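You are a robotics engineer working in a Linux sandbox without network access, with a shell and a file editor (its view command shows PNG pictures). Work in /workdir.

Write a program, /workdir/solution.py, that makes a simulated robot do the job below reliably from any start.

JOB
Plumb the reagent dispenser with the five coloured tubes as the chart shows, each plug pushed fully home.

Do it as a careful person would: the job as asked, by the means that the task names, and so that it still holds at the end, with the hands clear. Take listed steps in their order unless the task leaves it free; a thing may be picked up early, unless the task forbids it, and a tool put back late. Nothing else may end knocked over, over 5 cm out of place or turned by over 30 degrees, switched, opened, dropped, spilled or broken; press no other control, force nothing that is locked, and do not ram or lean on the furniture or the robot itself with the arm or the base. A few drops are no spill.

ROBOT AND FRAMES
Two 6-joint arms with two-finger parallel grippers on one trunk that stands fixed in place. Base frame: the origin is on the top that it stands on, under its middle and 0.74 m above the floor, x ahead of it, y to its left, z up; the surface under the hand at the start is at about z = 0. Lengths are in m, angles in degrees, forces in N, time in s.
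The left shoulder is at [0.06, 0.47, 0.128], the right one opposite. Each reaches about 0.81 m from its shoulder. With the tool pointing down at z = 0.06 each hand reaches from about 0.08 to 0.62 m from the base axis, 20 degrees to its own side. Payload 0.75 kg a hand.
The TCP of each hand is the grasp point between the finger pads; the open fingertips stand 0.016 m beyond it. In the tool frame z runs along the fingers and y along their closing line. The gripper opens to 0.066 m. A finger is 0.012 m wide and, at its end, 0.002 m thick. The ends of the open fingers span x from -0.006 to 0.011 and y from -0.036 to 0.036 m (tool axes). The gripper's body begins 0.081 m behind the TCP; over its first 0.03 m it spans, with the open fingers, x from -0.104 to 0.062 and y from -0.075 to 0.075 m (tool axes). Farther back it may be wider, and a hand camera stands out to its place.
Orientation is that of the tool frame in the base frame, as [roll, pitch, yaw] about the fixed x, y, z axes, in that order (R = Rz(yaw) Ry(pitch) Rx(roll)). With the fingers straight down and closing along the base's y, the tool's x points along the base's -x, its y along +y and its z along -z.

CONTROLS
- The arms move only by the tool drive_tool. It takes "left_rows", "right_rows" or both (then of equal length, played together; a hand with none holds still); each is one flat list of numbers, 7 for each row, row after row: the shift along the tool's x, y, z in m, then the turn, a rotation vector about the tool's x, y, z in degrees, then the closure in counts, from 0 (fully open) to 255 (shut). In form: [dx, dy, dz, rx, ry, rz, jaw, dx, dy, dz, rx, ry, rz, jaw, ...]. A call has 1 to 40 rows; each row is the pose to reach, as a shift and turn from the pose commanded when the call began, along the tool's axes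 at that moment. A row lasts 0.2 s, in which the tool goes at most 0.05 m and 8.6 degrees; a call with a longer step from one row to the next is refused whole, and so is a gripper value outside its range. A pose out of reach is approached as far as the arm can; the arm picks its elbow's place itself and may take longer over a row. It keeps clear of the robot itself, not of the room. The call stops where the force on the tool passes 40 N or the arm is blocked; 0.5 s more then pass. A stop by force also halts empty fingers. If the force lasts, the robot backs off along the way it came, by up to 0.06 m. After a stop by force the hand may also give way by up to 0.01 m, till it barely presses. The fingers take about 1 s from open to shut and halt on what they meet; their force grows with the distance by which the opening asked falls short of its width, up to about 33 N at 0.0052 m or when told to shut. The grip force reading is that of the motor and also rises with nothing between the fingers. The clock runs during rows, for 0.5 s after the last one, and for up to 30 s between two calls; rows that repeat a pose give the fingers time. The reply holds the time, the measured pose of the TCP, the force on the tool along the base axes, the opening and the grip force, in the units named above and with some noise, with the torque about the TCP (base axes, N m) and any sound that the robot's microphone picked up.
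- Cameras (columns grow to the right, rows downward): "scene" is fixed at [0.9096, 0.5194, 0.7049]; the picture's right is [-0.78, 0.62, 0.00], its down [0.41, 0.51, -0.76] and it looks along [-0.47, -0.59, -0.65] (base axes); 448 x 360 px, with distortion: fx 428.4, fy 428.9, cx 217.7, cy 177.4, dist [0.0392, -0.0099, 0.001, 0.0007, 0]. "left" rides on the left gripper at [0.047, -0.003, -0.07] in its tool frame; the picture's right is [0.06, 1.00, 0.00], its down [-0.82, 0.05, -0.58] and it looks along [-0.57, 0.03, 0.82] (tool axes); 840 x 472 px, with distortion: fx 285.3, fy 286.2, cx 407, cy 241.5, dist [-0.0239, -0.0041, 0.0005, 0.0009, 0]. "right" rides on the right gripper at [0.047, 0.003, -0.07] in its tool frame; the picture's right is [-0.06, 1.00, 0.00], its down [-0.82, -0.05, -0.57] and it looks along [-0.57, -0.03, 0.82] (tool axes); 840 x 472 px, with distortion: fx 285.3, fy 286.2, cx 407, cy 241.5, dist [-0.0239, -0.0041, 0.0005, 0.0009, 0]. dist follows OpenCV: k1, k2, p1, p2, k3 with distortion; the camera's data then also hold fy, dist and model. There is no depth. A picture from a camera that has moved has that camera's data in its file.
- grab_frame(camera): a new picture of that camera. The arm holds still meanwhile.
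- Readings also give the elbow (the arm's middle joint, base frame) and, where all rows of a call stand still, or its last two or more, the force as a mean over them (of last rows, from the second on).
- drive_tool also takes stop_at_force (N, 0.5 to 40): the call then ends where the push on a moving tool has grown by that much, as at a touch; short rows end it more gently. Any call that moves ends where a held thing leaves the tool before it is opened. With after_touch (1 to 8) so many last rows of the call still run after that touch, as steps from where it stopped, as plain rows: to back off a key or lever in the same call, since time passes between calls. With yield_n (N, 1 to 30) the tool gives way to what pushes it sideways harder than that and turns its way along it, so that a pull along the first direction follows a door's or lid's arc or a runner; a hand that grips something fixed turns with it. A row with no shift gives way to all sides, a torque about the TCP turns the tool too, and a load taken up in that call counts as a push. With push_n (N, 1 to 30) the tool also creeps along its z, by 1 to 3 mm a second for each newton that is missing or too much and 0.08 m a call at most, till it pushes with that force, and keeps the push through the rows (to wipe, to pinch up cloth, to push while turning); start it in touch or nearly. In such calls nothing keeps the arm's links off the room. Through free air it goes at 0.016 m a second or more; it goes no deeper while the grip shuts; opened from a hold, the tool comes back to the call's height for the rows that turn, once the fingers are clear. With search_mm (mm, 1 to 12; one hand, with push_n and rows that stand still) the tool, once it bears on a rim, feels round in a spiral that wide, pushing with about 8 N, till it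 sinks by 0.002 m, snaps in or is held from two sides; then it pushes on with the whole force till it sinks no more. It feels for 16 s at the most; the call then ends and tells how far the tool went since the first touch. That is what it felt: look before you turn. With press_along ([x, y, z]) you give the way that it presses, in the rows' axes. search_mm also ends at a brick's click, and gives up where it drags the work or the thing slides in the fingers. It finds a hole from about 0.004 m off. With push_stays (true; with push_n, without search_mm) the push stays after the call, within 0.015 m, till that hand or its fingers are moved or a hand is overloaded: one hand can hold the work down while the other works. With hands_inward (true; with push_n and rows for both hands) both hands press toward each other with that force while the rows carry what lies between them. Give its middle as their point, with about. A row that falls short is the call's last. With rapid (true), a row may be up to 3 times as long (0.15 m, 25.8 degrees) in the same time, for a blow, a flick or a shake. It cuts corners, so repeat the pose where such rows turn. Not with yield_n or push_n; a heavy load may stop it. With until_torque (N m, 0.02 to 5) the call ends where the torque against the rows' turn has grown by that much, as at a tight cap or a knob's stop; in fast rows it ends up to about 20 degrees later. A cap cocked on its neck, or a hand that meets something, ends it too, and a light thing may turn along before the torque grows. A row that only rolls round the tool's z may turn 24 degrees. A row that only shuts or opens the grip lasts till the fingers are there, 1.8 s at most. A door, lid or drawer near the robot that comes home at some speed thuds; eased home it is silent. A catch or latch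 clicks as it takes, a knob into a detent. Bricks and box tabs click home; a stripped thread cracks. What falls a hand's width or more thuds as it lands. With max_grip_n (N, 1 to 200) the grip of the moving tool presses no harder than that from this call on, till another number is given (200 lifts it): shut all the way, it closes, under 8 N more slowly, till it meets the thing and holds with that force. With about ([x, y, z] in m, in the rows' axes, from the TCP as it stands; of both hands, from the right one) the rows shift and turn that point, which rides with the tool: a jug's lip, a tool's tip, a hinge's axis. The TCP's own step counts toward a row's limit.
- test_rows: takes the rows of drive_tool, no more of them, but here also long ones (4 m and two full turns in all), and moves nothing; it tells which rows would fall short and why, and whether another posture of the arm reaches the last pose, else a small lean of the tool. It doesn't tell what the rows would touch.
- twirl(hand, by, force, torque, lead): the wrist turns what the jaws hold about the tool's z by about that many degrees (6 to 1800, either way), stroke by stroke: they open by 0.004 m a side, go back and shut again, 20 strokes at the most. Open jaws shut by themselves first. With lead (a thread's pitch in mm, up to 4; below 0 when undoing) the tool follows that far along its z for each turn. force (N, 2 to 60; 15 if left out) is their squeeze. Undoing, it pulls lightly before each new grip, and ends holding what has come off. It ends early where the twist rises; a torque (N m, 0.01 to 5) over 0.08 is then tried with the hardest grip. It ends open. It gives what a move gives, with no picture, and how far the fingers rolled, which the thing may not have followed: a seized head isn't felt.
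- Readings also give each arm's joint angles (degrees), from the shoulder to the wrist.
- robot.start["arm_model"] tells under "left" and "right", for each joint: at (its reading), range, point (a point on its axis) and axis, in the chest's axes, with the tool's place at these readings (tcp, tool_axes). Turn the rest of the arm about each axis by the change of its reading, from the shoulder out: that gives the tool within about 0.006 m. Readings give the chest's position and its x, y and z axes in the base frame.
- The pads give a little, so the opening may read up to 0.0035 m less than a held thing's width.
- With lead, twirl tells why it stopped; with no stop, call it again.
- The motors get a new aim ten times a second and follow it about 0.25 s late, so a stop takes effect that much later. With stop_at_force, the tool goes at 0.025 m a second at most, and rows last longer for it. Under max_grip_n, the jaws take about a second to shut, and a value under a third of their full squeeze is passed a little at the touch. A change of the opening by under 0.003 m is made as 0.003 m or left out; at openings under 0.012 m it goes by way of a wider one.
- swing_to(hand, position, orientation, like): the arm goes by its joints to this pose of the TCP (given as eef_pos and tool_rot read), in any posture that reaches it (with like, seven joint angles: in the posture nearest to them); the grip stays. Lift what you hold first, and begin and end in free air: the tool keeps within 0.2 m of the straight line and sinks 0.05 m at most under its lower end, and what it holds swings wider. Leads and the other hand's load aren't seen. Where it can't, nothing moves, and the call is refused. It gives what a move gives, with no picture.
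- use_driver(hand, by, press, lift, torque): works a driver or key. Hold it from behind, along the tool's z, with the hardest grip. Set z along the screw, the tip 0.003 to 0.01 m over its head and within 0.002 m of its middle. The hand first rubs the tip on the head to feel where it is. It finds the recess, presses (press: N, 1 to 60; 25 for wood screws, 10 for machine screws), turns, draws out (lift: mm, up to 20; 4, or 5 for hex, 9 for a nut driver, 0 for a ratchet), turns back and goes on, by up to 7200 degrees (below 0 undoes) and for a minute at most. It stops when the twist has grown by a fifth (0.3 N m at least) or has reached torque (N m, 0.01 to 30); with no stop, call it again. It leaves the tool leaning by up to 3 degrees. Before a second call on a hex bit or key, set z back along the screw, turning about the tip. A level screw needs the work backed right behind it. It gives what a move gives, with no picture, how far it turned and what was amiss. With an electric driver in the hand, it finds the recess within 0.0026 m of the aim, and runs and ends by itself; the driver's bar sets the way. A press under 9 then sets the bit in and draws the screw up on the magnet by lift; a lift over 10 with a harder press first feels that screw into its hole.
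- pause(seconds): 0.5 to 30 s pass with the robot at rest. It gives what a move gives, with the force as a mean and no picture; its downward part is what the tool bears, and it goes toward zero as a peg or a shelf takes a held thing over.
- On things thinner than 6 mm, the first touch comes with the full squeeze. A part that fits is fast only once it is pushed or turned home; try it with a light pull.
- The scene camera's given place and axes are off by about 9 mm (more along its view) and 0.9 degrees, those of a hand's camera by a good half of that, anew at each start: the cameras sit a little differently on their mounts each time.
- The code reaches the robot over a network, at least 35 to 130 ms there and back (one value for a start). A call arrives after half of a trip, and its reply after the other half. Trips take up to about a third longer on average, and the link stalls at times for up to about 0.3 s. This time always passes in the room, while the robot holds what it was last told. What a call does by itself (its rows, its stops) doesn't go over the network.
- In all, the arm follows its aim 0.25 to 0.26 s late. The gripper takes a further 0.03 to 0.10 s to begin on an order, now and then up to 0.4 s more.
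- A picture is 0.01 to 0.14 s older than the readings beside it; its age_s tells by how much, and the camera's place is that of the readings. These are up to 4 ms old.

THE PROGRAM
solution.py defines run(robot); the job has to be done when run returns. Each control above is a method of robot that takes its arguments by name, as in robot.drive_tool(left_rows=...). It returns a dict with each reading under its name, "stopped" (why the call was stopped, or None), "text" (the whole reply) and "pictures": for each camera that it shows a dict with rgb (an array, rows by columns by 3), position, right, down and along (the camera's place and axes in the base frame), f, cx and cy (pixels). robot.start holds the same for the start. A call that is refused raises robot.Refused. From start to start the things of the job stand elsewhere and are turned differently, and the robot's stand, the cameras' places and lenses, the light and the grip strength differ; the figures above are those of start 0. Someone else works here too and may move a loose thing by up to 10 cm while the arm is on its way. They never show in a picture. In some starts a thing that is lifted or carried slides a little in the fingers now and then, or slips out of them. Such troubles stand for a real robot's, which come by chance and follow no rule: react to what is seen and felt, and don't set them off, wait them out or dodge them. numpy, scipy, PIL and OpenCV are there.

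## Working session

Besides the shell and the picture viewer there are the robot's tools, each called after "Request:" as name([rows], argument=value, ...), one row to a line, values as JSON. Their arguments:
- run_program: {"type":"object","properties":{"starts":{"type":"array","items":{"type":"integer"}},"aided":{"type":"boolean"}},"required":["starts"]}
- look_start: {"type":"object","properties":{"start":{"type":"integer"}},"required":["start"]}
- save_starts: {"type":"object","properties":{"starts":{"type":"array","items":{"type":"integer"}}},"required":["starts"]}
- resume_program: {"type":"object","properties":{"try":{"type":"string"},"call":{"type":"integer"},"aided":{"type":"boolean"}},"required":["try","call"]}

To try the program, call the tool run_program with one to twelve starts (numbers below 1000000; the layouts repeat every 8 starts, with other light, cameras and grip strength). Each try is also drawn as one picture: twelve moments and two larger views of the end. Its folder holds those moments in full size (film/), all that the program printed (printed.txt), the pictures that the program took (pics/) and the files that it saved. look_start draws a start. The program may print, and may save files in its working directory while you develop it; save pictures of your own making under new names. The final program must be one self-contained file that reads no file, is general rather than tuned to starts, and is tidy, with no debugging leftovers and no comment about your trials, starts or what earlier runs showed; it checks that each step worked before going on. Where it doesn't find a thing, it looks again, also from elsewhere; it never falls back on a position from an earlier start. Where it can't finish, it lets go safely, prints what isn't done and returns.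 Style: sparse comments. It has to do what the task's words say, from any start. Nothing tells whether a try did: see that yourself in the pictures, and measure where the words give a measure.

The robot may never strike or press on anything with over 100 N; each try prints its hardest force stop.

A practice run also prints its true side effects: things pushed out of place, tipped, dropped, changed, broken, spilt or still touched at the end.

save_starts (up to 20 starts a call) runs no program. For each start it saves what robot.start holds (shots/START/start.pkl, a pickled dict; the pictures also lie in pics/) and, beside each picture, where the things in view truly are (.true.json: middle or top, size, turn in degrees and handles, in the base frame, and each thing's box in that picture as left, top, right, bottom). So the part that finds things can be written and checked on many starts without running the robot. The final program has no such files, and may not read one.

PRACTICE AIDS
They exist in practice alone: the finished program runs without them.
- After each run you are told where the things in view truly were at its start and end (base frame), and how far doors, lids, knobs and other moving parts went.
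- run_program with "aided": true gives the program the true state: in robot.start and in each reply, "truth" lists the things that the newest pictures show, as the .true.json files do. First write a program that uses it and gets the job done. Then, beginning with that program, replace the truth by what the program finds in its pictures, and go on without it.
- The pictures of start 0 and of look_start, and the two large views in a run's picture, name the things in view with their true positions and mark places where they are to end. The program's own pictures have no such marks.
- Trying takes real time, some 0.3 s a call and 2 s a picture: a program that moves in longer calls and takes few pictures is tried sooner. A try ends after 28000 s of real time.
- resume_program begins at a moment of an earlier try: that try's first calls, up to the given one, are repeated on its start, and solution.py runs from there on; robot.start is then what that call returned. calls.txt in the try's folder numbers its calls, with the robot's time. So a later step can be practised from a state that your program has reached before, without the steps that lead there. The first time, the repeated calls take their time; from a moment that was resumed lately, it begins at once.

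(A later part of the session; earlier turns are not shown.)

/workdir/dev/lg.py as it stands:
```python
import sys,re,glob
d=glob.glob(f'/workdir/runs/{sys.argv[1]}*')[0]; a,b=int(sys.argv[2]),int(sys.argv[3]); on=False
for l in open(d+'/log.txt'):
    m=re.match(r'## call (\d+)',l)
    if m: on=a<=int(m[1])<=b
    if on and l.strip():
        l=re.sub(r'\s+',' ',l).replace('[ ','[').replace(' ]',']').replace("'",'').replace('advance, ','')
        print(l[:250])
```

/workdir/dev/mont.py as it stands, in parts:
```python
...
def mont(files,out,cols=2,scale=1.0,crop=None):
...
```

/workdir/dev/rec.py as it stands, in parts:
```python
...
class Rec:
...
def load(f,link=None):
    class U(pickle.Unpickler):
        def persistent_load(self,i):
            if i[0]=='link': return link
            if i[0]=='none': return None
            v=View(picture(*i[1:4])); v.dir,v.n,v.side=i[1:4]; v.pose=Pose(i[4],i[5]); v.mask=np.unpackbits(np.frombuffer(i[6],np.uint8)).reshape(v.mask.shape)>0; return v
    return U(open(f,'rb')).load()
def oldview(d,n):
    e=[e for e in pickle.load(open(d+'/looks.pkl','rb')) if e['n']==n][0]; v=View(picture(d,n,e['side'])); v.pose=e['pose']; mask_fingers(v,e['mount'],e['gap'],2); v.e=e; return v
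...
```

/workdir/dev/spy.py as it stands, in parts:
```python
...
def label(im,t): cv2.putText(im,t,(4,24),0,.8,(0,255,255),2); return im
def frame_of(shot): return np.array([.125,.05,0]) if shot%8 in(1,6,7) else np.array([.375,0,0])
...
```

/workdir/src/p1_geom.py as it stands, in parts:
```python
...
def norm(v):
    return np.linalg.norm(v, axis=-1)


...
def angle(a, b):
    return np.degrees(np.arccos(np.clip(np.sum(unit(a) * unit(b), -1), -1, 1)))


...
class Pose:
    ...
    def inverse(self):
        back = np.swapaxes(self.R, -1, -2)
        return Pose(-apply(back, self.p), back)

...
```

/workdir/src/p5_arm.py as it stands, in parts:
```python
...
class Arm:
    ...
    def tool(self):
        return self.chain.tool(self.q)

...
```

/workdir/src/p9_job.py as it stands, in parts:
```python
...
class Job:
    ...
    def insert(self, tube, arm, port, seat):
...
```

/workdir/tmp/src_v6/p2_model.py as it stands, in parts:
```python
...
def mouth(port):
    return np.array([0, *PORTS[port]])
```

Request:
run_program(starts=[48,49], aided=true)

```text
start 48: the program ran to its end; ended at 245 s after 135 calls; force stops 0; side effects: none; picture: runs/040_start48/film.png
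truly, at the start (base frame, m): red tube middle [0.557, -0.225, 0.005]; red plug middle [0.486, -0.119, 0.008], turned -143.0 degrees; red plug middle [0.468, -0.147, 0.007], turned 134.0 degrees; yellow tube middle [0.462, 0.119, 0.003]; yellow plug middle [0.506, 0.009, 0.007], turned -62.0 degrees; yellow plug middle [0.471, 0.001, 0.007], turned -86.0 degrees; blue tube middle [0.563, 0.24, 0.003]; blue plug middle [0.581, 0.153, 0.007], turned -86.0 degrees; blue plug middle [0.545, 0.153, 0.007], turned -86.0 degrees; green tube middle [0.56, 0.034, 0.003]; green plug middle [0.587, -0.046, 0.007], turned -82.0 degrees; green plug middle [0.551, -0.049, 0.007], turned -72.0 degrees; orange tube middle [0.555, -0.241, 0.006]; orange plug middle [0.6, -0.163, 0.008], turned 153.0 degrees; orange plug middle [0.566, -0.154, 0.008], turned 158.0 degrees; rinse bottle middle [0.375, -0.157, 0.064], turned 90.0 degrees
truly, at the end (base frame, m): red tube middle [0.546, -0.235, 0.003]; red plug middle [0.486, -0.12, 0.008], turned -148.0 degrees; red plug middle [0.458, -0.156, 0.007], turned -128.0 degrees; yellow tube middle [0.462, 0.119, 0.003]; yellow plug middle [0.506, 0.009, 0.007], turned -62.0 degrees; yellow plug middle [0.471, 0.001, 0.007], turned -86.0 degrees; blue tube middle [0.563, 0.24, 0.003]; blue plug middle [0.581, 0.153, 0.007], turned -86.0 degrees; blue plug middle [0.545, 0.153, 0.007], turned -86.0 degrees; green tube middle [0.56, 0.034, 0.003]; green plug middle [0.587, -0.046, 0.007], turned -82.0 degrees; green plug middle [0.551, -0.049, 0.007], turned -72.0 degrees; orange tube middle [0.401, 0.185, 0.13]; orange plug middle [0.375, 0.222, 0.116], turned -69.0 degrees; orange plug middle [0.375, 0.141, 0.083], turned -4.0 degrees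; buffer bottle middle [0.375, -0.293, 0.064], turned 90.0 degrees
CAP
MB 516 calls 135 cpu 51 pecks [3, 1] homes [0.9, 0.5]

start 49: the program ran to its end; ended at 202 s after 135 calls; force stops 0; side effects: plumb orange tube a is still touched; plumb orange tube b is still touched; picture: runs/040_start49/film.png
truly, at the start (base frame, m): red tube middle [0.206, -0.223, 0.004]; red plug middle [0.25, -0.11, 0.007], turned -16.0 degrees; red plug middle [0.219, -0.098, 0.007], turned -13.0 degrees; yellow tube middle [0.262, 0.153, 0.003]; yellow plug middle [0.252, 0.033, 0.007], turned -48.0 degrees; yellow plug middle [0.219, 0.048, 0.007], turned -128.0 degrees; blue tube middle [0.327, 0.291, 0.003]; blue plug middle [0.333, 0.202, 0.007], turned -93.0 degrees; blue plug middle [0.298, 0.207, 0.007], turned -144.0 degrees; green tube middle [0.268, 0.034, 0.003]; green plug middle [0.243, -0.032, 0.007], turned -37.0 degrees; green plug middle [0.207, -0.025, 0.007], turned -123.0 degrees; orange tube middle [0.279, -0.289, 0.003]; orange plug middle [0.322, -0.211, 0.007], turned -96.0 degrees; orange plug middle [0.296, -0.204, 0.007], turned -120.0 degrees; rinse bottle middle [0.125, -0.107, 0.064], turned 90.0 degrees
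truly, at the end (base frame, m): red tube middle [0.206, -0.223, 0.004]; red plug middle [0.25, -0.11, 0.007], turned -16.0 degrees; red plug middle [0.219, -0.098, 0.007], turned -13.0 degrees; yellow tube middle [0.262, 0.153, 0.003]; yellow plug middle [0.252, 0.033, 0.007], turned -48.0 degrees; yellow plug middle [0.219, 0.048, 0.007], turned -128.0 degrees; blue tube middle [0.327, 0.291, 0.003]; blue plug middle [0.333, 0.202, 0.007], turned -93.0 degrees; blue plug middle [0.298, 0.207, 0.007], turned -144.0 degrees; green tube middle [0.268, 0.034, 0.003]; green plug middle [0.243, -0.032, 0.007], turned -37.0 degrees; green plug middle [0.207, -0.025, 0.007], turned -123.0 degrees; orange tube middle [0.13, 0.224, 0.205]; orange plug middle [0.126, 0.191, 0.116], turned -70.0 degrees; orange plug middle [0.126, 0.272, 0.13], turned -135.0 degrees; tubing chart middle [-0.169, 0.125, 0.133], turned 89.0 degrees
@118 orange tube: the bore of nozzle was not found
CAP
MB 489 calls 135 cpu 34 pecks [11] homes []
```

```bash
cd /workdir/dev; python lg.py 040_start48 0 200 | cut -c1-200; python lg.py 040_start49 0 200 | cut -c1-200; cp ../runs/040_start49/m.png ../tmp/m.png
```

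```text
## call 37 t=81 cpu=37 orange seated [] held [] unsure [] 
 follow 19 [0.3 -0.1 -0.6 1.2 1.6 -0.5] tilt 90 
 follow 20 [-0.4 -0.7 -0.2 -0.1 -0.6 0.6] tilt 90 
 held r 21 gap 0.0144 pad [2.1 -0.2 -1.] lean 55.1 chg 1.9 2.4 57/0.47 T -128/52 
## call 52 t=126 cpu=38 orange seated [] held [r] unsure [] 
 hanging want [0.11 0.06 0.07] at [0.141 0.048 0.076] held r [0.114 0.08 0.357] [0.12 0.33 0.94] tilt 15 cost 1.5 lean 53 clear 15 
 follow 25 [-0.7 -2.2 -1.8 -7.1 0.3 -4.6] tilt 10 
 follow 26 [-0.1 0.5 1. -1. -0.1 1.4] tilt 10 
 follow 27 [-0.6 2. 0.7 10. 3. -59.6] tilt 10 
 held l 28 gap 0.0129 pad [-4.6 0.1 -2.] lean 53.7 chg 0.6 1.0 54/0.70 T 45/56 
 held r 29 gap 0.0144 pad [1.9 -0.2 -1.2] lean 57.5 chg 0.4 2.4 59/0.43 T 52/98 
## call 73 t=151 cpu=42 orange seated [] held [l, r] unsure [] 
 held l 30 gap 0.0129 pad [-5. 0.1 -2.] lean 54.4 chg 0.5 0.9 55/0.52 T 52/56 
 port nozzle hd 79 fix [-0.9 -1.5 -1.1 -0.1 0.2 -0.4] 26 0.51 tip [1. -1.2 3.8] tilt 0.9 
 [1N 11.4] [4N 11.3] [1N 11.1] [4N 11.1] [7N 11.0] [1N 11.1] [4N 9.0] held l 31 gap 0.0129 pad [-5.2 0.1 -2.] lean 54.8 chg 0.2 0.4 58/0.55 T 52/56 
 [8N 5.9] [11N 1.3 snap] [0N 1.4] home nozzle 32 0.9 true [-1.0] d12 e15 
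## call 97 t=185 cpu=43 orange seated [nozzle] held [r] unsure [] 
 held r 33 gap 0.0144 pad [-0.4 -0.2 -0.] lean 56.3 chg 2.6 1.7 52/0.51 T 53/62 
 port pump OUT hd -88 fix [-0. 0.3 0.9 -0. -0.1 0.] 29 0.52 tip [-1.4 -0.7 7.2] tilt 2.0 
 [1N 10.6] [4N 7.6] [7N 4.6] held r 34 gap 0.0144 pad [0.5 -0.1 -0.2] lean 51.1 chg 1.0 5.2 50/0.52 T 52/60 
 [8N 3.5] [11N 3.4] [14N -1.4 snap] [0N -1.3] home pump OUT 35 0.5 true [0.0] d13 e20 
 traced [36, 37, 38, 39, 40] {orange: 542} cpu 4 
## call 127 t=234 cpu=50 blue seated [] held [] unsure [] 
 follow 43 [-0.9 1.3 0.5 -2.9 0.2 -2.4] tilt 90 
## call 31 t=58 cpu=26 orange seated [] held [] unsure [] 
 follow 16 [-1. 1.1 2.2 4. -0.8 0.5] tilt 90 
 follow 17 [0. -0.3 -0. -0. -0. -0.1] tilt 90 
 held r 18 gap 0.0149 pad [1.1 -0.1 -2.3] lean 53.1 chg 2.4 0.4 53/0.58 T -127/53 
## call 47 t=93 cpu=28 orange seated [] held [r] unsure [] 
 hanging want [0.14 0.12 0.07] at [0.113 0.124 0.069] held r [0.139 0.144 0.354] [0.01 0.38 0.92] tilt 14 cost 0.8 lean 53 clear 16 
 follow 22 [-1.1 -2.1 -1. 5.7 -1.4 10.4] tilt 14 
 follow 23 [0.2 0.1 0.6 1.8 -0.6 1.8] tilt 14 
 follow 24 [0.4 0.4 -0. -2.7 0.8 -0.] tilt 14 
 held l 25 gap 0.0149 pad [-3. 0.2 -0.1] lean 53.7 chg 0.7 0.8 54/0.59 T 53 
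 held r 26 gap 0.0149 pad [0.7 -0. -2.3] lean 53.5 chg 0.4 1.0 55/0.54 T 52/98 
## call 68 t=122 cpu=31 orange seated [] held [l, r] unsure [] 
 held l 27 gap 0.0149 pad [-2.2 0.1 -0.3] lean 54.2 chg 0.9 0.6 54/0.56 T 52/56 
 port nozzle hd 45 fix [1.3 0.2 0.2 0.2 0.1 -0.3] 22 0.43 tip [-1.1 1.5 4.8] tilt 0.8 
 [1N 9.9] [4N 9.7] [7N 9.7] [1N 9.9] [4N 9.8] [7N 9.7] [1N 9.4] [4N 9.4] [7N 9.1] held l 28 gap 0.0149 pad [-1.8 0.1 0.3] lean 54.8 chg 0.7 0.8 57/0.52 T 48/60 
 port nozzle hd 46 fix [1.1 0.5 0.6 0.2 0.1 -0.2] 26 0.49 tip [-1. -0.4 5.4] tilt 1.1 
 [1N 9.8] [4N 9.6] [7N 9.6] [1N 9.7] [4N 9.5] [7N 9.4] [1N 9.1] [4N 8.9] [7N 8.9] held l 29 gap 0.0149 pad [-1.1 0.3 0.6] lean 57.9 chg 0.8 3.0 62/0.47 T 45/65 
 port nozzle hd 45 fix [1.2 0.4 0.6 0.1 0. -0.2] 26 0.49 tip [-1.7 -0.4 5.5] tilt 3.3 
 [1N 10.3] [4N 10.2] [1N 10.1] [4N 10.1] [1N 10.0] [4N 10.1] 
 TROUBLE 118 the bore of nozzle was not found [([-0.003, 0.139, 0.102], -70.0, 1), ([0.001, 0.225, 0.145], -135.0, 7)] [insert, find_bore] 
## call 118 t=184 cpu=33 orange seated [] held [l, r] unsure [] 
 held l 30 gap 0.0149 pad [-2.3 0.1 0.5] lean 62.0 chg 1.1 4.2 64/0.52 T 51/65 
 port nozzle hd 45 fix [0.7 -0.1 -0.1 0.1 -0.1 -0.2] 27 0.51 tip [-3.6 0.2 4.8] tilt 4.4 
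 held l 31 gap 0.0149 pad [-1.6 0.1 0.2] lean 64.3 chg 0.7 2.3 66/0.49 T 59/65 
 port nozzle hd 45 fix [1. -0.1 0. 0.2 0.1 -0.2] 25 0.47 tip [0.3 -0.2 4.6] tilt 2.1 
 [1N 10.1] [4N 10.0] [7N 9.9] [1N 10.1] [4N 10.0] [7N 9.8]
```

View /workdir/tmp/m.png

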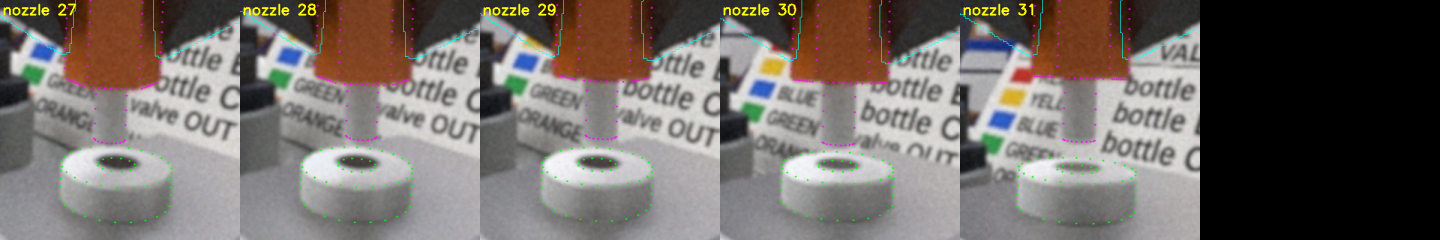

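```bash
cd /workdir/dev; python - <<'E'
from spy import *
d='/workdir/runs/040_start49'; Rec.F=frame_of(49)
for e in pickle.load(open(d+'/looks.pkl','rb')):
    if e['n']>=25 and e['side']=='left':
        T=[t for t in e['truth'] if t['name']=='orange plug']; tool=e['pose']@e['mount'].inverse()
        t=min(T,key=lambda t:norm(np.array(t['centre'])-Rec.F-tool.p)); c=np.array(t['centre'])-Rec.F
        print(e['n'],(c-mouth('nozzle')).round(4),t['yaw'],t['tilt'],'tool pitch',angle(tool.R[:,2],-UP).round(1),'pad',(tool.out(PAD)-mouth('nozzle')).round(4),t)
E
python - <<'E'
import cv2,glob,sys
sys.path.insert(0,'/workdir/dev')
from spy import *
d='/workdir/runs/040_start49'
ims=[]
for n in (25,27,28,29,30,31):
    v=oldview(d,n); im=cv2.resize(v.photo.pixels[90:330,320:500,::-1],None,fx=2.5,fy=2.5,interpolation=cv2.INTER_CUBIC)[::-1,::-1].copy(); ims.append(label(im,str(n)))
mont.mont(ims,'/workdir/tmp/m.png',6,.6)
E
```

```text
25 [ 0.111 -0.099 -0.038] -108.0 14 tool pitch 54.7 pad [ 0.1103 -0.1029 -0.0368] {'name': 'orange plug', 'centre': [0.236, 0.173, 0.068], 'size': [0.014, 0.016, 0.04], 'yaw': -108.0, 'tilt': 14, 'foot_top_z': [0.046, 0.09]}
27 [0.003 0.    0.025] -136.0 2 tool pitch 53.6 pad [-0.0007 -0.0026  0.0259] {'name': 'orange plug', 'centre': [0.128, 0.272, 0.131], 'size': [0.014, 0.016, 0.04], 'yaw': -136.0, 'tilt': 2, 'foot_top_z': [0.11, 0.151]}
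28 [0.002 0.002 0.025] -135.0 6 tool pitch 54.1 pad [-0.0017 -0.0014  0.0257] {'name': 'orange plug', 'centre': [0.127, 0.274, 0.131], 'size': [0.014, 0.016, 0.04], 'yaw': -135.0, 'tilt': 6, 'foot_top_z': [0.111, 0.152]}
29 [0.002 0.002 0.026] -136.0 10 tool pitch 54.7 pad [-0.0014 -0.0011  0.0254] {'name': 'orange plug', 'centre': [0.127, 0.274, 0.132], 'size': [0.014, 0.016, 0.04], 'yaw': -136.0, 'tilt': 10, 'foot_top_z': [0.111, 0.153]}
30 [0.003 0.003 0.025] -135.0 7 tool pitch 57.7 pad [-0.0005 -0.0004  0.0254] {'name': 'orange plug', 'centre': [0.128, 0.275, 0.131], 'size': [0.014, 0.016, 0.04], 'yaw': -135.0, 'tilt': 7, 'foot_top_z': [0.11, 0.152]}
31 [0.001 0.001 0.025] -135.0 3 tool pitch 62.3 pad [-0.0026 -0.0021  0.0254] {'name': 'orange plug', 'centre': [0.126, 0.273, 0.131], 'size': [0.014, 0.016, 0.04], 'yaw': -135.0, 'tilt': 3, 'foot_top_z': [0.11, 0.151]}
```

View /workdir/tmp/m.png

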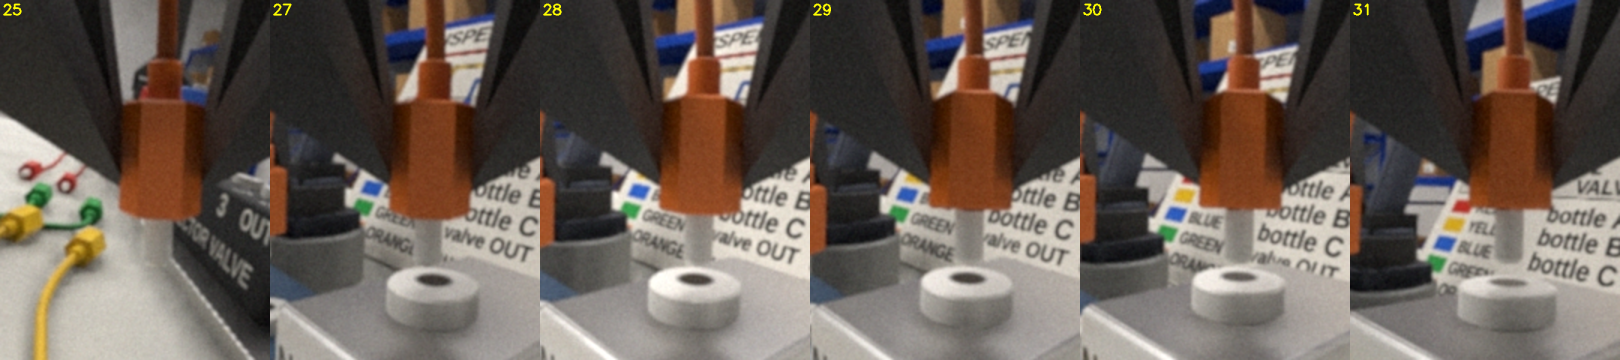

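```bash
cd /workdir; ls; wc -l src/*.py; cat src/p1_geom.py src/p2_model.py
```

```text
__pycache__
build.py
dev
pics
runs
shots
solution.py
src
start0
stub.sh
tmp
   320 src/p1_geom.py
    44 src/p2_model.py
   409 src/p3_vision.py
   268 src/p4_plugs.py
   226 src/p5_arm.py
   178 src/p6_room.py
   229 src/p7_survey.py
   201 src/p8_plan.py
   608 src/p9_job.py
  2483 total
"""Plumbs the reagent dispenser: five tubes, ten plugs, each pushed home and checked by eye."""
import collections
import contextlib
import copy
import functools
import itertools

import cv2
import numpy as np
from scipy import ndimage
from scipy.optimize import least_squares
from scipy.spatial.distance import cdist
from scipy.spatial.transform import Rotation

UP = np.array([0.0, 0.0, 1.0])
SIDES = ("left", "right")


# ---------------------------------------------------------------- geometry

def unit(v):
    v = np.asarray(v, float)
    return v / np.maximum(np.linalg.norm(v, axis=-1, keepdims=True), 1e-12)


def norm(v):
    return np.linalg.norm(v, axis=-1)


def turn(vector):
    return Rotation.from_rotvec(vector).as_matrix()


def turn_vector(matrix):
    return Rotation.from_matrix(matrix).as_rotvec()


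def about(axis, degrees):
    a = np.radians(degrees)
    i, j = (axis + 1) % 3, (axis + 2) % 3
    m = np.zeros(np.shape(a) + (3, 3))
    m[..., axis, axis] = 1
    m[..., i, i] = m[..., j, j] = np.cos(a)
    m[..., j, i] = np.sin(a)
    m[..., i, j] = -np.sin(a)
    return m


def rx(degrees):
    return about(0, degrees)


def ry(degrees):
    return about(1, degrees)


def rz(degrees):
    return about(2, degrees)


def apply(matrix, v):
    return np.einsum("...ij,...j->...i", matrix, v)


def heading(v):
    return np.degrees(np.arctan2(v[..., 1], v[..., 0]))


def level(degrees):
    return rz(degrees)[..., 0]


def wrap(degrees):
    return (degrees + 180) % 360 - 180


def angle(a, b):
    return np.degrees(np.arccos(np.clip(np.sum(unit(a) * unit(b), -1), -1, 1)))


def orthonormal(matrix):
    u, _, v = np.linalg.svd(matrix)
    return u @ v


def grid(**ranges):
    mesh = np.meshgrid(*ranges.values(), indexing="ij")
    return {name: m.ravel().astype(float) for name, m in zip(ranges, mesh)}


def dense(corners, step):
    """The corners with even steps of at most this size between them."""
    return np.concatenate([corners[:1]] + [np.linspace(a, b, int(np.abs(b - a).max() / step) + 2)[1:] for a, b in zip(corners, corners[1:])])


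class Pose:
    """A rigid frame, or an array of them."""

    def __init__(self, p=(0, 0, 0), R=np.eye(3)):
        self.p, self.R = np.asarray(p, float), np.asarray(R, float)

    def __matmul__(self, other):
        return Pose(self.p + apply(self.R, other.p), self.R @ other.R)

    def __getitem__(self, index):
        return Pose(self.p[index], self.R[index])

    def inverse(self):
        back = np.swapaxes(self.R, -1, -2)
        return Pose(-apply(back, self.p), back)

    def out(self, points):
        return self.p + np.asarray(points, float) @ self.R.T

    def into(self, points):
        return (np.asarray(points, float) - self.p) @ self.R

    def shifted(self, v):
        return Pose(self.p + v, self.R)

    def back(self, metres):
        return Pose(self.p - metres * self.R[..., 2], self.R)

    def nudged(self, step):
        return Pose(self.p + step[:3], turn(step[3:6]) @ self.R)

    def step_to(self, other):
        return np.r_[other.p - self.p, turn_vector(other.R @ self.R.T)]

    def line_to(self, other, shift=0.01, degrees=3.0):
        step = self.step_to(other)
        count = int(np.ceil(max(norm(step[:3]) / shift, np.degrees(norm(step[3:])) / degrees, 1)))
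        part = np.arange(1, count + 1)[:, None] / count
        return Pose(self.p + part * step[:3], turn(part * step[3:]) @ self.R)


class Box:
    def __init__(self, x, y, z, frame=Pose()):
        self.lo, self.hi = np.array([x, y, z], float).T
        self.frame = frame

    def placed(self, frame):
        return Box(*zip(self.lo, self.hi), frame @ self.frame)

    def distance(self, points):
        d = np.abs(self.frame.into(points) - (self.lo + self.hi) / 2) - (self.hi - self.lo) / 2
        return norm(np.maximum(d, 0)) + np.minimum(d.max(-1), 0)

    def hides(self, eye, points):
        o = self.frame.into(eye)
        d = self.frame.into(points) - o
        d = np.where(np.abs(d) < 1e-9, 1e-9, d)
        a, b = (self.lo + 5e-4 - o) / d, (self.hi - 5e-4 - o) / d
        near, far = np.minimum(a, b).max(-1), np.maximum(a, b).min(-1)
        return (near < far) & (near < 1) & (far > 0)


class Post:
    """A cylinder along the z axis of its frame."""

    def __init__(self, xy, radius, z, frame=Pose()):
        self.xy, self.radius, self.z, self.frame = np.array(xy, float), radius, np.array(z, float), frame

    def placed(self, frame):
        return Post(self.xy, self.radius, self.z, frame @ self.frame)

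    def distance(self, points):
        p = self.frame.into(points)
        side = norm(p[..., :2] - self.xy) - self.radius
        end = np.maximum(self.z[0] - p[..., 2], p[..., 2] - self.z[1])
        return np.hypot(np.maximum(side, 0), np.maximum(end, 0)) + np.minimum(np.maximum(side, end), 0)

    def hides(self, eye, points):
        o = self.frame.into(eye)
        d = self.frame.into(points) - o
        off = o[:2] - self.xy
        a = np.maximum(np.sum(d[..., :2] ** 2, -1), 1e-12)
        b = d[..., :2] @ off
        disc = b * b - a * (off @ off - (self.radius - 3e-4) ** 2)
        root = np.sqrt(np.maximum(disc, 0))
        dz = np.where(np.abs(d[..., 2]) < 1e-9, 1e-9, d[..., 2])
        t0, t1 = (self.z[0] + 3e-4 - o[2]) / dz, (self.z[1] - 3e-4 - o[2]) / dz
        near = np.maximum((-b - root) / a, np.minimum(t0, t1))
        far = np.minimum((-b + root) / a, np.maximum(t0, t1))
        return (disc > 0) & (near < far) & (near < 1) & (far > 0)


class Cord:
    """A thin line, given as points along it."""

    def __init__(self, points):
        self.points = points

    def distance(self, points):
        return cdist(np.reshape(points, (-1, 3)), self.points).min(1).reshape(np.shape(points)[:-1])


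class Group:
    """Solids inside a box; far from the box, only the box is measured."""

    def __init__(self, box, solids):
        self.box, self.solids = box, solids

    def distance(self, points):
        d = np.array(self.box.distance(points))
        near = d < 0.085
        d[near] = distance_to(self.solids, points[near])
        return d


def distance_to(solids, points):
    d = np.full(np.shape(points)[:-1], 1.0)
    for solid in solids:
        d = np.minimum(d, solid.distance(points))
    return d


def hidden_by(solids, eye, points):
    hidden = np.zeros(np.shape(points)[:-1], bool)
    for solid in solids:
        hidden |= solid.hides(eye, points)
    return hidden


# ---------------------------------------------------------------- arm geometry

UPPER_ARM = np.array([0.0596, 0.0, 0.3])
FOREARM = 0.3
LONGEST_REACH = 0.6045
HAND = 0.2
REAL_JOINTS = [0, 1, 3, 4, 5, 6]
STIFFNESS = np.array([75.0, 170.0, 220.0, 42.0, 52.0, 9.0])
FULL_GAP = 0.066


class Chain:
    """Kinematics of one arm, for arrays of postures; only the wrist-bent-down branch is used."""

    def __init__(self, start, side):
        model = start["arm_model"][side]
        self.sign = np.sign(model["axis"][0][2])
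        self.shoulder = Pose(np.array(model["point"][1]) + start["chest position"])
        self.offsets = np.zeros(6)
        self.low, self.high = np.array(model["range"])[REAL_JOINTS].T + [[4.0], [-4.0]]
        self.low[2], self.low[4] = 20.0, 10.0

    def changed(self, shoulder, offsets):
        other = copy.copy(self)
        other.shoulder, other.offsets = shoulder, offsets
        return other

    def links(self, q):
        q = q + self.offsets
        upper = self.shoulder.R @ rz(self.sign * q[..., 0]) @ ry(q[..., 1])
        fore = upper @ ry(q[..., 2])
        R = fore @ rz(self.sign * q[..., 3]) @ ry(q[..., 4]) @ rz(self.sign * q[..., 5])
        elbow = self.shoulder.p + upper @ UPPER_ARM
        wrist = elbow + FOREARM * fore[..., 2]
        return upper, elbow, wrist, Pose(wrist + HAND * R[..., 2], R)

    def tool(self, q):
        return self.links(q)[-1]

    def solve(self, pose):
        """Joint angles for the pose(s); NaN where out of reach."""
        pose = self.shoulder.inverse() @ pose
        w = pose.p - HAND * pose.R[..., 2]
        upper = norm(UPPER_ARM)
        crank = np.degrees(np.arctan2(UPPER_ARM[0], UPPER_ARM[2]))
        cosine = (np.sum(w * w, -1) - upper ** 2 - FOREARM ** 2) / (2 * upper * FOREARM)
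        bend = np.arccos(np.where(np.abs(cosine) < 1, cosine, np.nan))
        lean = np.arctan2(norm(w[..., :2]), w[..., 2]) - np.arctan2(FOREARM * np.sin(bend), upper + FOREARM * np.cos(bend))
        lean, bend = np.degrees(lean) - crank, np.degrees(bend) + crank
        m = np.swapaxes(rz(heading(w)) @ ry(lean + bend), -1, -2) @ pose.R
        return np.stack([self.sign * heading(w), lean, bend,
                         self.sign * np.degrees(np.arctan2(m[..., 1, 2], m[..., 0, 2])),
                         np.degrees(np.arccos(np.clip(m[..., 2, 2], -1, 1))),
                         self.sign * np.degrees(np.arctan2(m[..., 2, 1], -m[..., 2, 0]))], -1) - self.offsets

    def slack(self, q):
        """Degrees to the nearest joint limit; a wrist near full reach or near the shoulder's axis counts as near a limit."""
        wrist = self.shoulder.into(self.links(q)[2])
        out = np.sum(wrist * level(self.sign * q[..., 0]), -1)
        reach = 400 * np.minimum(LONGEST_REACH - norm(wrist), out - 0.06)
        return np.nan_to_num(np.minimum(np.minimum(q - self.low, self.high - q).min(-1), reach), nan=-180.0)

    def spheres(self, q, gap):
        """Centres and radii of spheres that cover the arm, without the fingertips."""
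        upper, elbow, wrist, tool = self.links(q)
        hand, radii = hand_spheres(gap)
        hand = tool.p[..., None, :] + hand @ np.swapaxes(tool.R, -1, -2)
        fore = wrist[..., None, :] + np.linspace(0, 1, 9)[:, None] * (elbow - wrist)[..., None, :]
        rod = self.shoulder.p + np.linspace(0.12, 0.3, 6)[:, None] * upper[..., None, :, 2]
        return np.concatenate([hand, fore, rod], -2), np.r_[radii, [0.04] * 7, 0.05, 0.055, [0.03] * 5, 0.045]

    def slop(self, q):
        """Where the joints come to rest beyond their aim: the sag, and the half width of the friction's dead band."""
        tool = self.tool(q)
        lever = norm((tool.p - 0.1 * tool.R[..., 2] - self.shoulder.p)[..., None, :2])
        sag = np.array([0, 0, 0.53, 0, 0.1, 0]) + lever * [0, 2.15, 0, 0, 0, 0]
        return sag, np.array([0.27, 0, 0.42, 0.17, 0.12, 0.28]) + lever * [0, 1.35, 0, 0, 0, 0]

    def give(self, q, point, force):
        """How far the aims must lead the soft joints for this point of the tool to exert the force."""
        moved = (self.tool(q + 0.01 * np.eye(6)) @ Pose(point)).p - self.tool(q).out(point)
        return np.degrees(moved @ force / np.radians(0.01) / STIFFNESS)


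def hand_spheres(gap):
    parts = []
    for s in (-1, 1):
        for x, y, z, r in ((0.006, 0.008, -0.012, 0.008), (0.009, 0.012, -0.027, 0.011),
                           (0.014, 0.016, -0.043, 0.012), (0.012, 0.016, -0.06, 0.013)):
            parts += [(t * x, s * (gap / 2 + y), z, r) for t in (-1, 1)]
        parts += [(t * 0.016, s * y, -0.084, 0.013) for t in (-1, 1) for y in (0.012, 0.039, 0.066)]
        parts += [(x, s * 0.015, z, 0.015) for x, z in ((-0.092, -0.107), (-0.07, -0.118))]
    parts += [(0.048, 0, -0.081, 0.014), (-0.045, 0, -0.125, 0.015)]
    parts += [(0, 0, z, 0.036) for z in (-0.115, -0.145, -0.172)]
    parts = np.array(parts)
    return parts[:, :3], parts[:, 3]


# ---------------------------------------------------------------- the things, in their own frames

# Dispenser frame: on the table under the row of ports, x to its front, y from the bottles to the nozzle.
PORTS = {"bottle A": (-0.293, 0.119), "bottle B": (-0.225, 0.119), "bottle C": (-0.157, 0.119),
         "valve 1": (-0.072, 0.060), "valve 2": (-0.036, 0.060), "valve 3": (0.0, 0.060), "valve OUT": (0.036, 0.060),
         "pump IN": (0.102, 0.072), "pump OUT": (0.142, 0.072), "nozzle": (0.222, 0.106)}
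COLLAR_RADIUS, COLLAR_HEIGHT, BORE_RADIUS = 0.0095, 0.0055, 0.0033
CAP_RADIUS, CAP_Z = 0.0204, (0.098, 0.1125)
PLATE = Box((-0.045, 0.045), (-0.36, 0.284), (0, 0.005))
VALVE = Box((-0.0305, 0.0305), (-0.0925, 0.056), (0.005, 0.053))
PUMP = Box((-0.0303, 0.0303), (0.08, 0.1643), (0.005, 0.0652))
RACK = Box((-0.03, 0.03), (-0.338, -0.112), (0.005, 0.097))
NOZZLE_HEAD = Box((-0.037, 0.021), (0.202, 0.242), (0.085, 0.1))
NOZZLE_STAND = Box((-0.037, 0.018), (0.206, 0.238), (0.005, 0.085))
CAPS = [Post((0, y), CAP_RADIUS, CAP_Z) for name, (y, _) in PORTS.items() if name.startswith("bottle")]
COLLARS = [Post((0, y), COLLAR_RADIUS, (z - COLLAR_HEIGHT, z)) for y, z in PORTS.values()]
DISPENSER = [PLATE, VALVE, PUMP, RACK, NOZZLE_HEAD, NOZZLE_STAND] + CAPS + COLLARS
BENCH = Box((-0.15, 0.4), (-0.6, 0.6), (-0.1, 0.3))
MAST = Post((0, 0), 0.05, (0, 1.0))

# Chart frame: on the table under the middle of the board's front edge; the print is placed across and up the board.
COLOURS = ("red", "yellow", "blue", "green", "orange")
CHART_FACE = Pose(R=ry(-30))
CHART = [Box((-0.012, 0), (-0.21, 0.21), (0, 0.305), CHART_FACE), Box((-0.195, -0.12), (-0.21, 0.21), (0, 0.2))]
KEY_ACROSS, KEY_UP = -0.176, (0.121, 0.0975, 0.074, 0.0505, 0.027)
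DOTS_ACROSS, DOTS_UP = np.array([-0.1765, -0.1345, -0.0925, -0.046, -0.0125, 0.021, 0.0545, 0.097, 0.131, 0.1795]), 0.191

# Plug frame: in the middle of the hexagonal body, z toward the nose, y through two corners of the hexagon.
BODY_HALF, BODY_RADIUS, BODY_FLAT = 0.011, 0.0081, 0.007
NOSE = Post((0, 0), 0.0026, (BODY_HALF, 0.021))
SLEEVE = Post((0, 0), 0.0033, (-0.019, -BODY_HALF))
TUBE_RADIUS, TAIL = 0.002, -0.035 * UP


def stem(port):
    """A seated plug with the start of its tube."""
    y, z = PORTS[port]
    return [Post((0, y), BODY_RADIUS, (0, z + 2 * BODY_HALF)), Post((0, y), SLEEVE.radius, (0, z + 0.04))]


def mouth(port):
    return np.array([0, *PORTS[port]])
```

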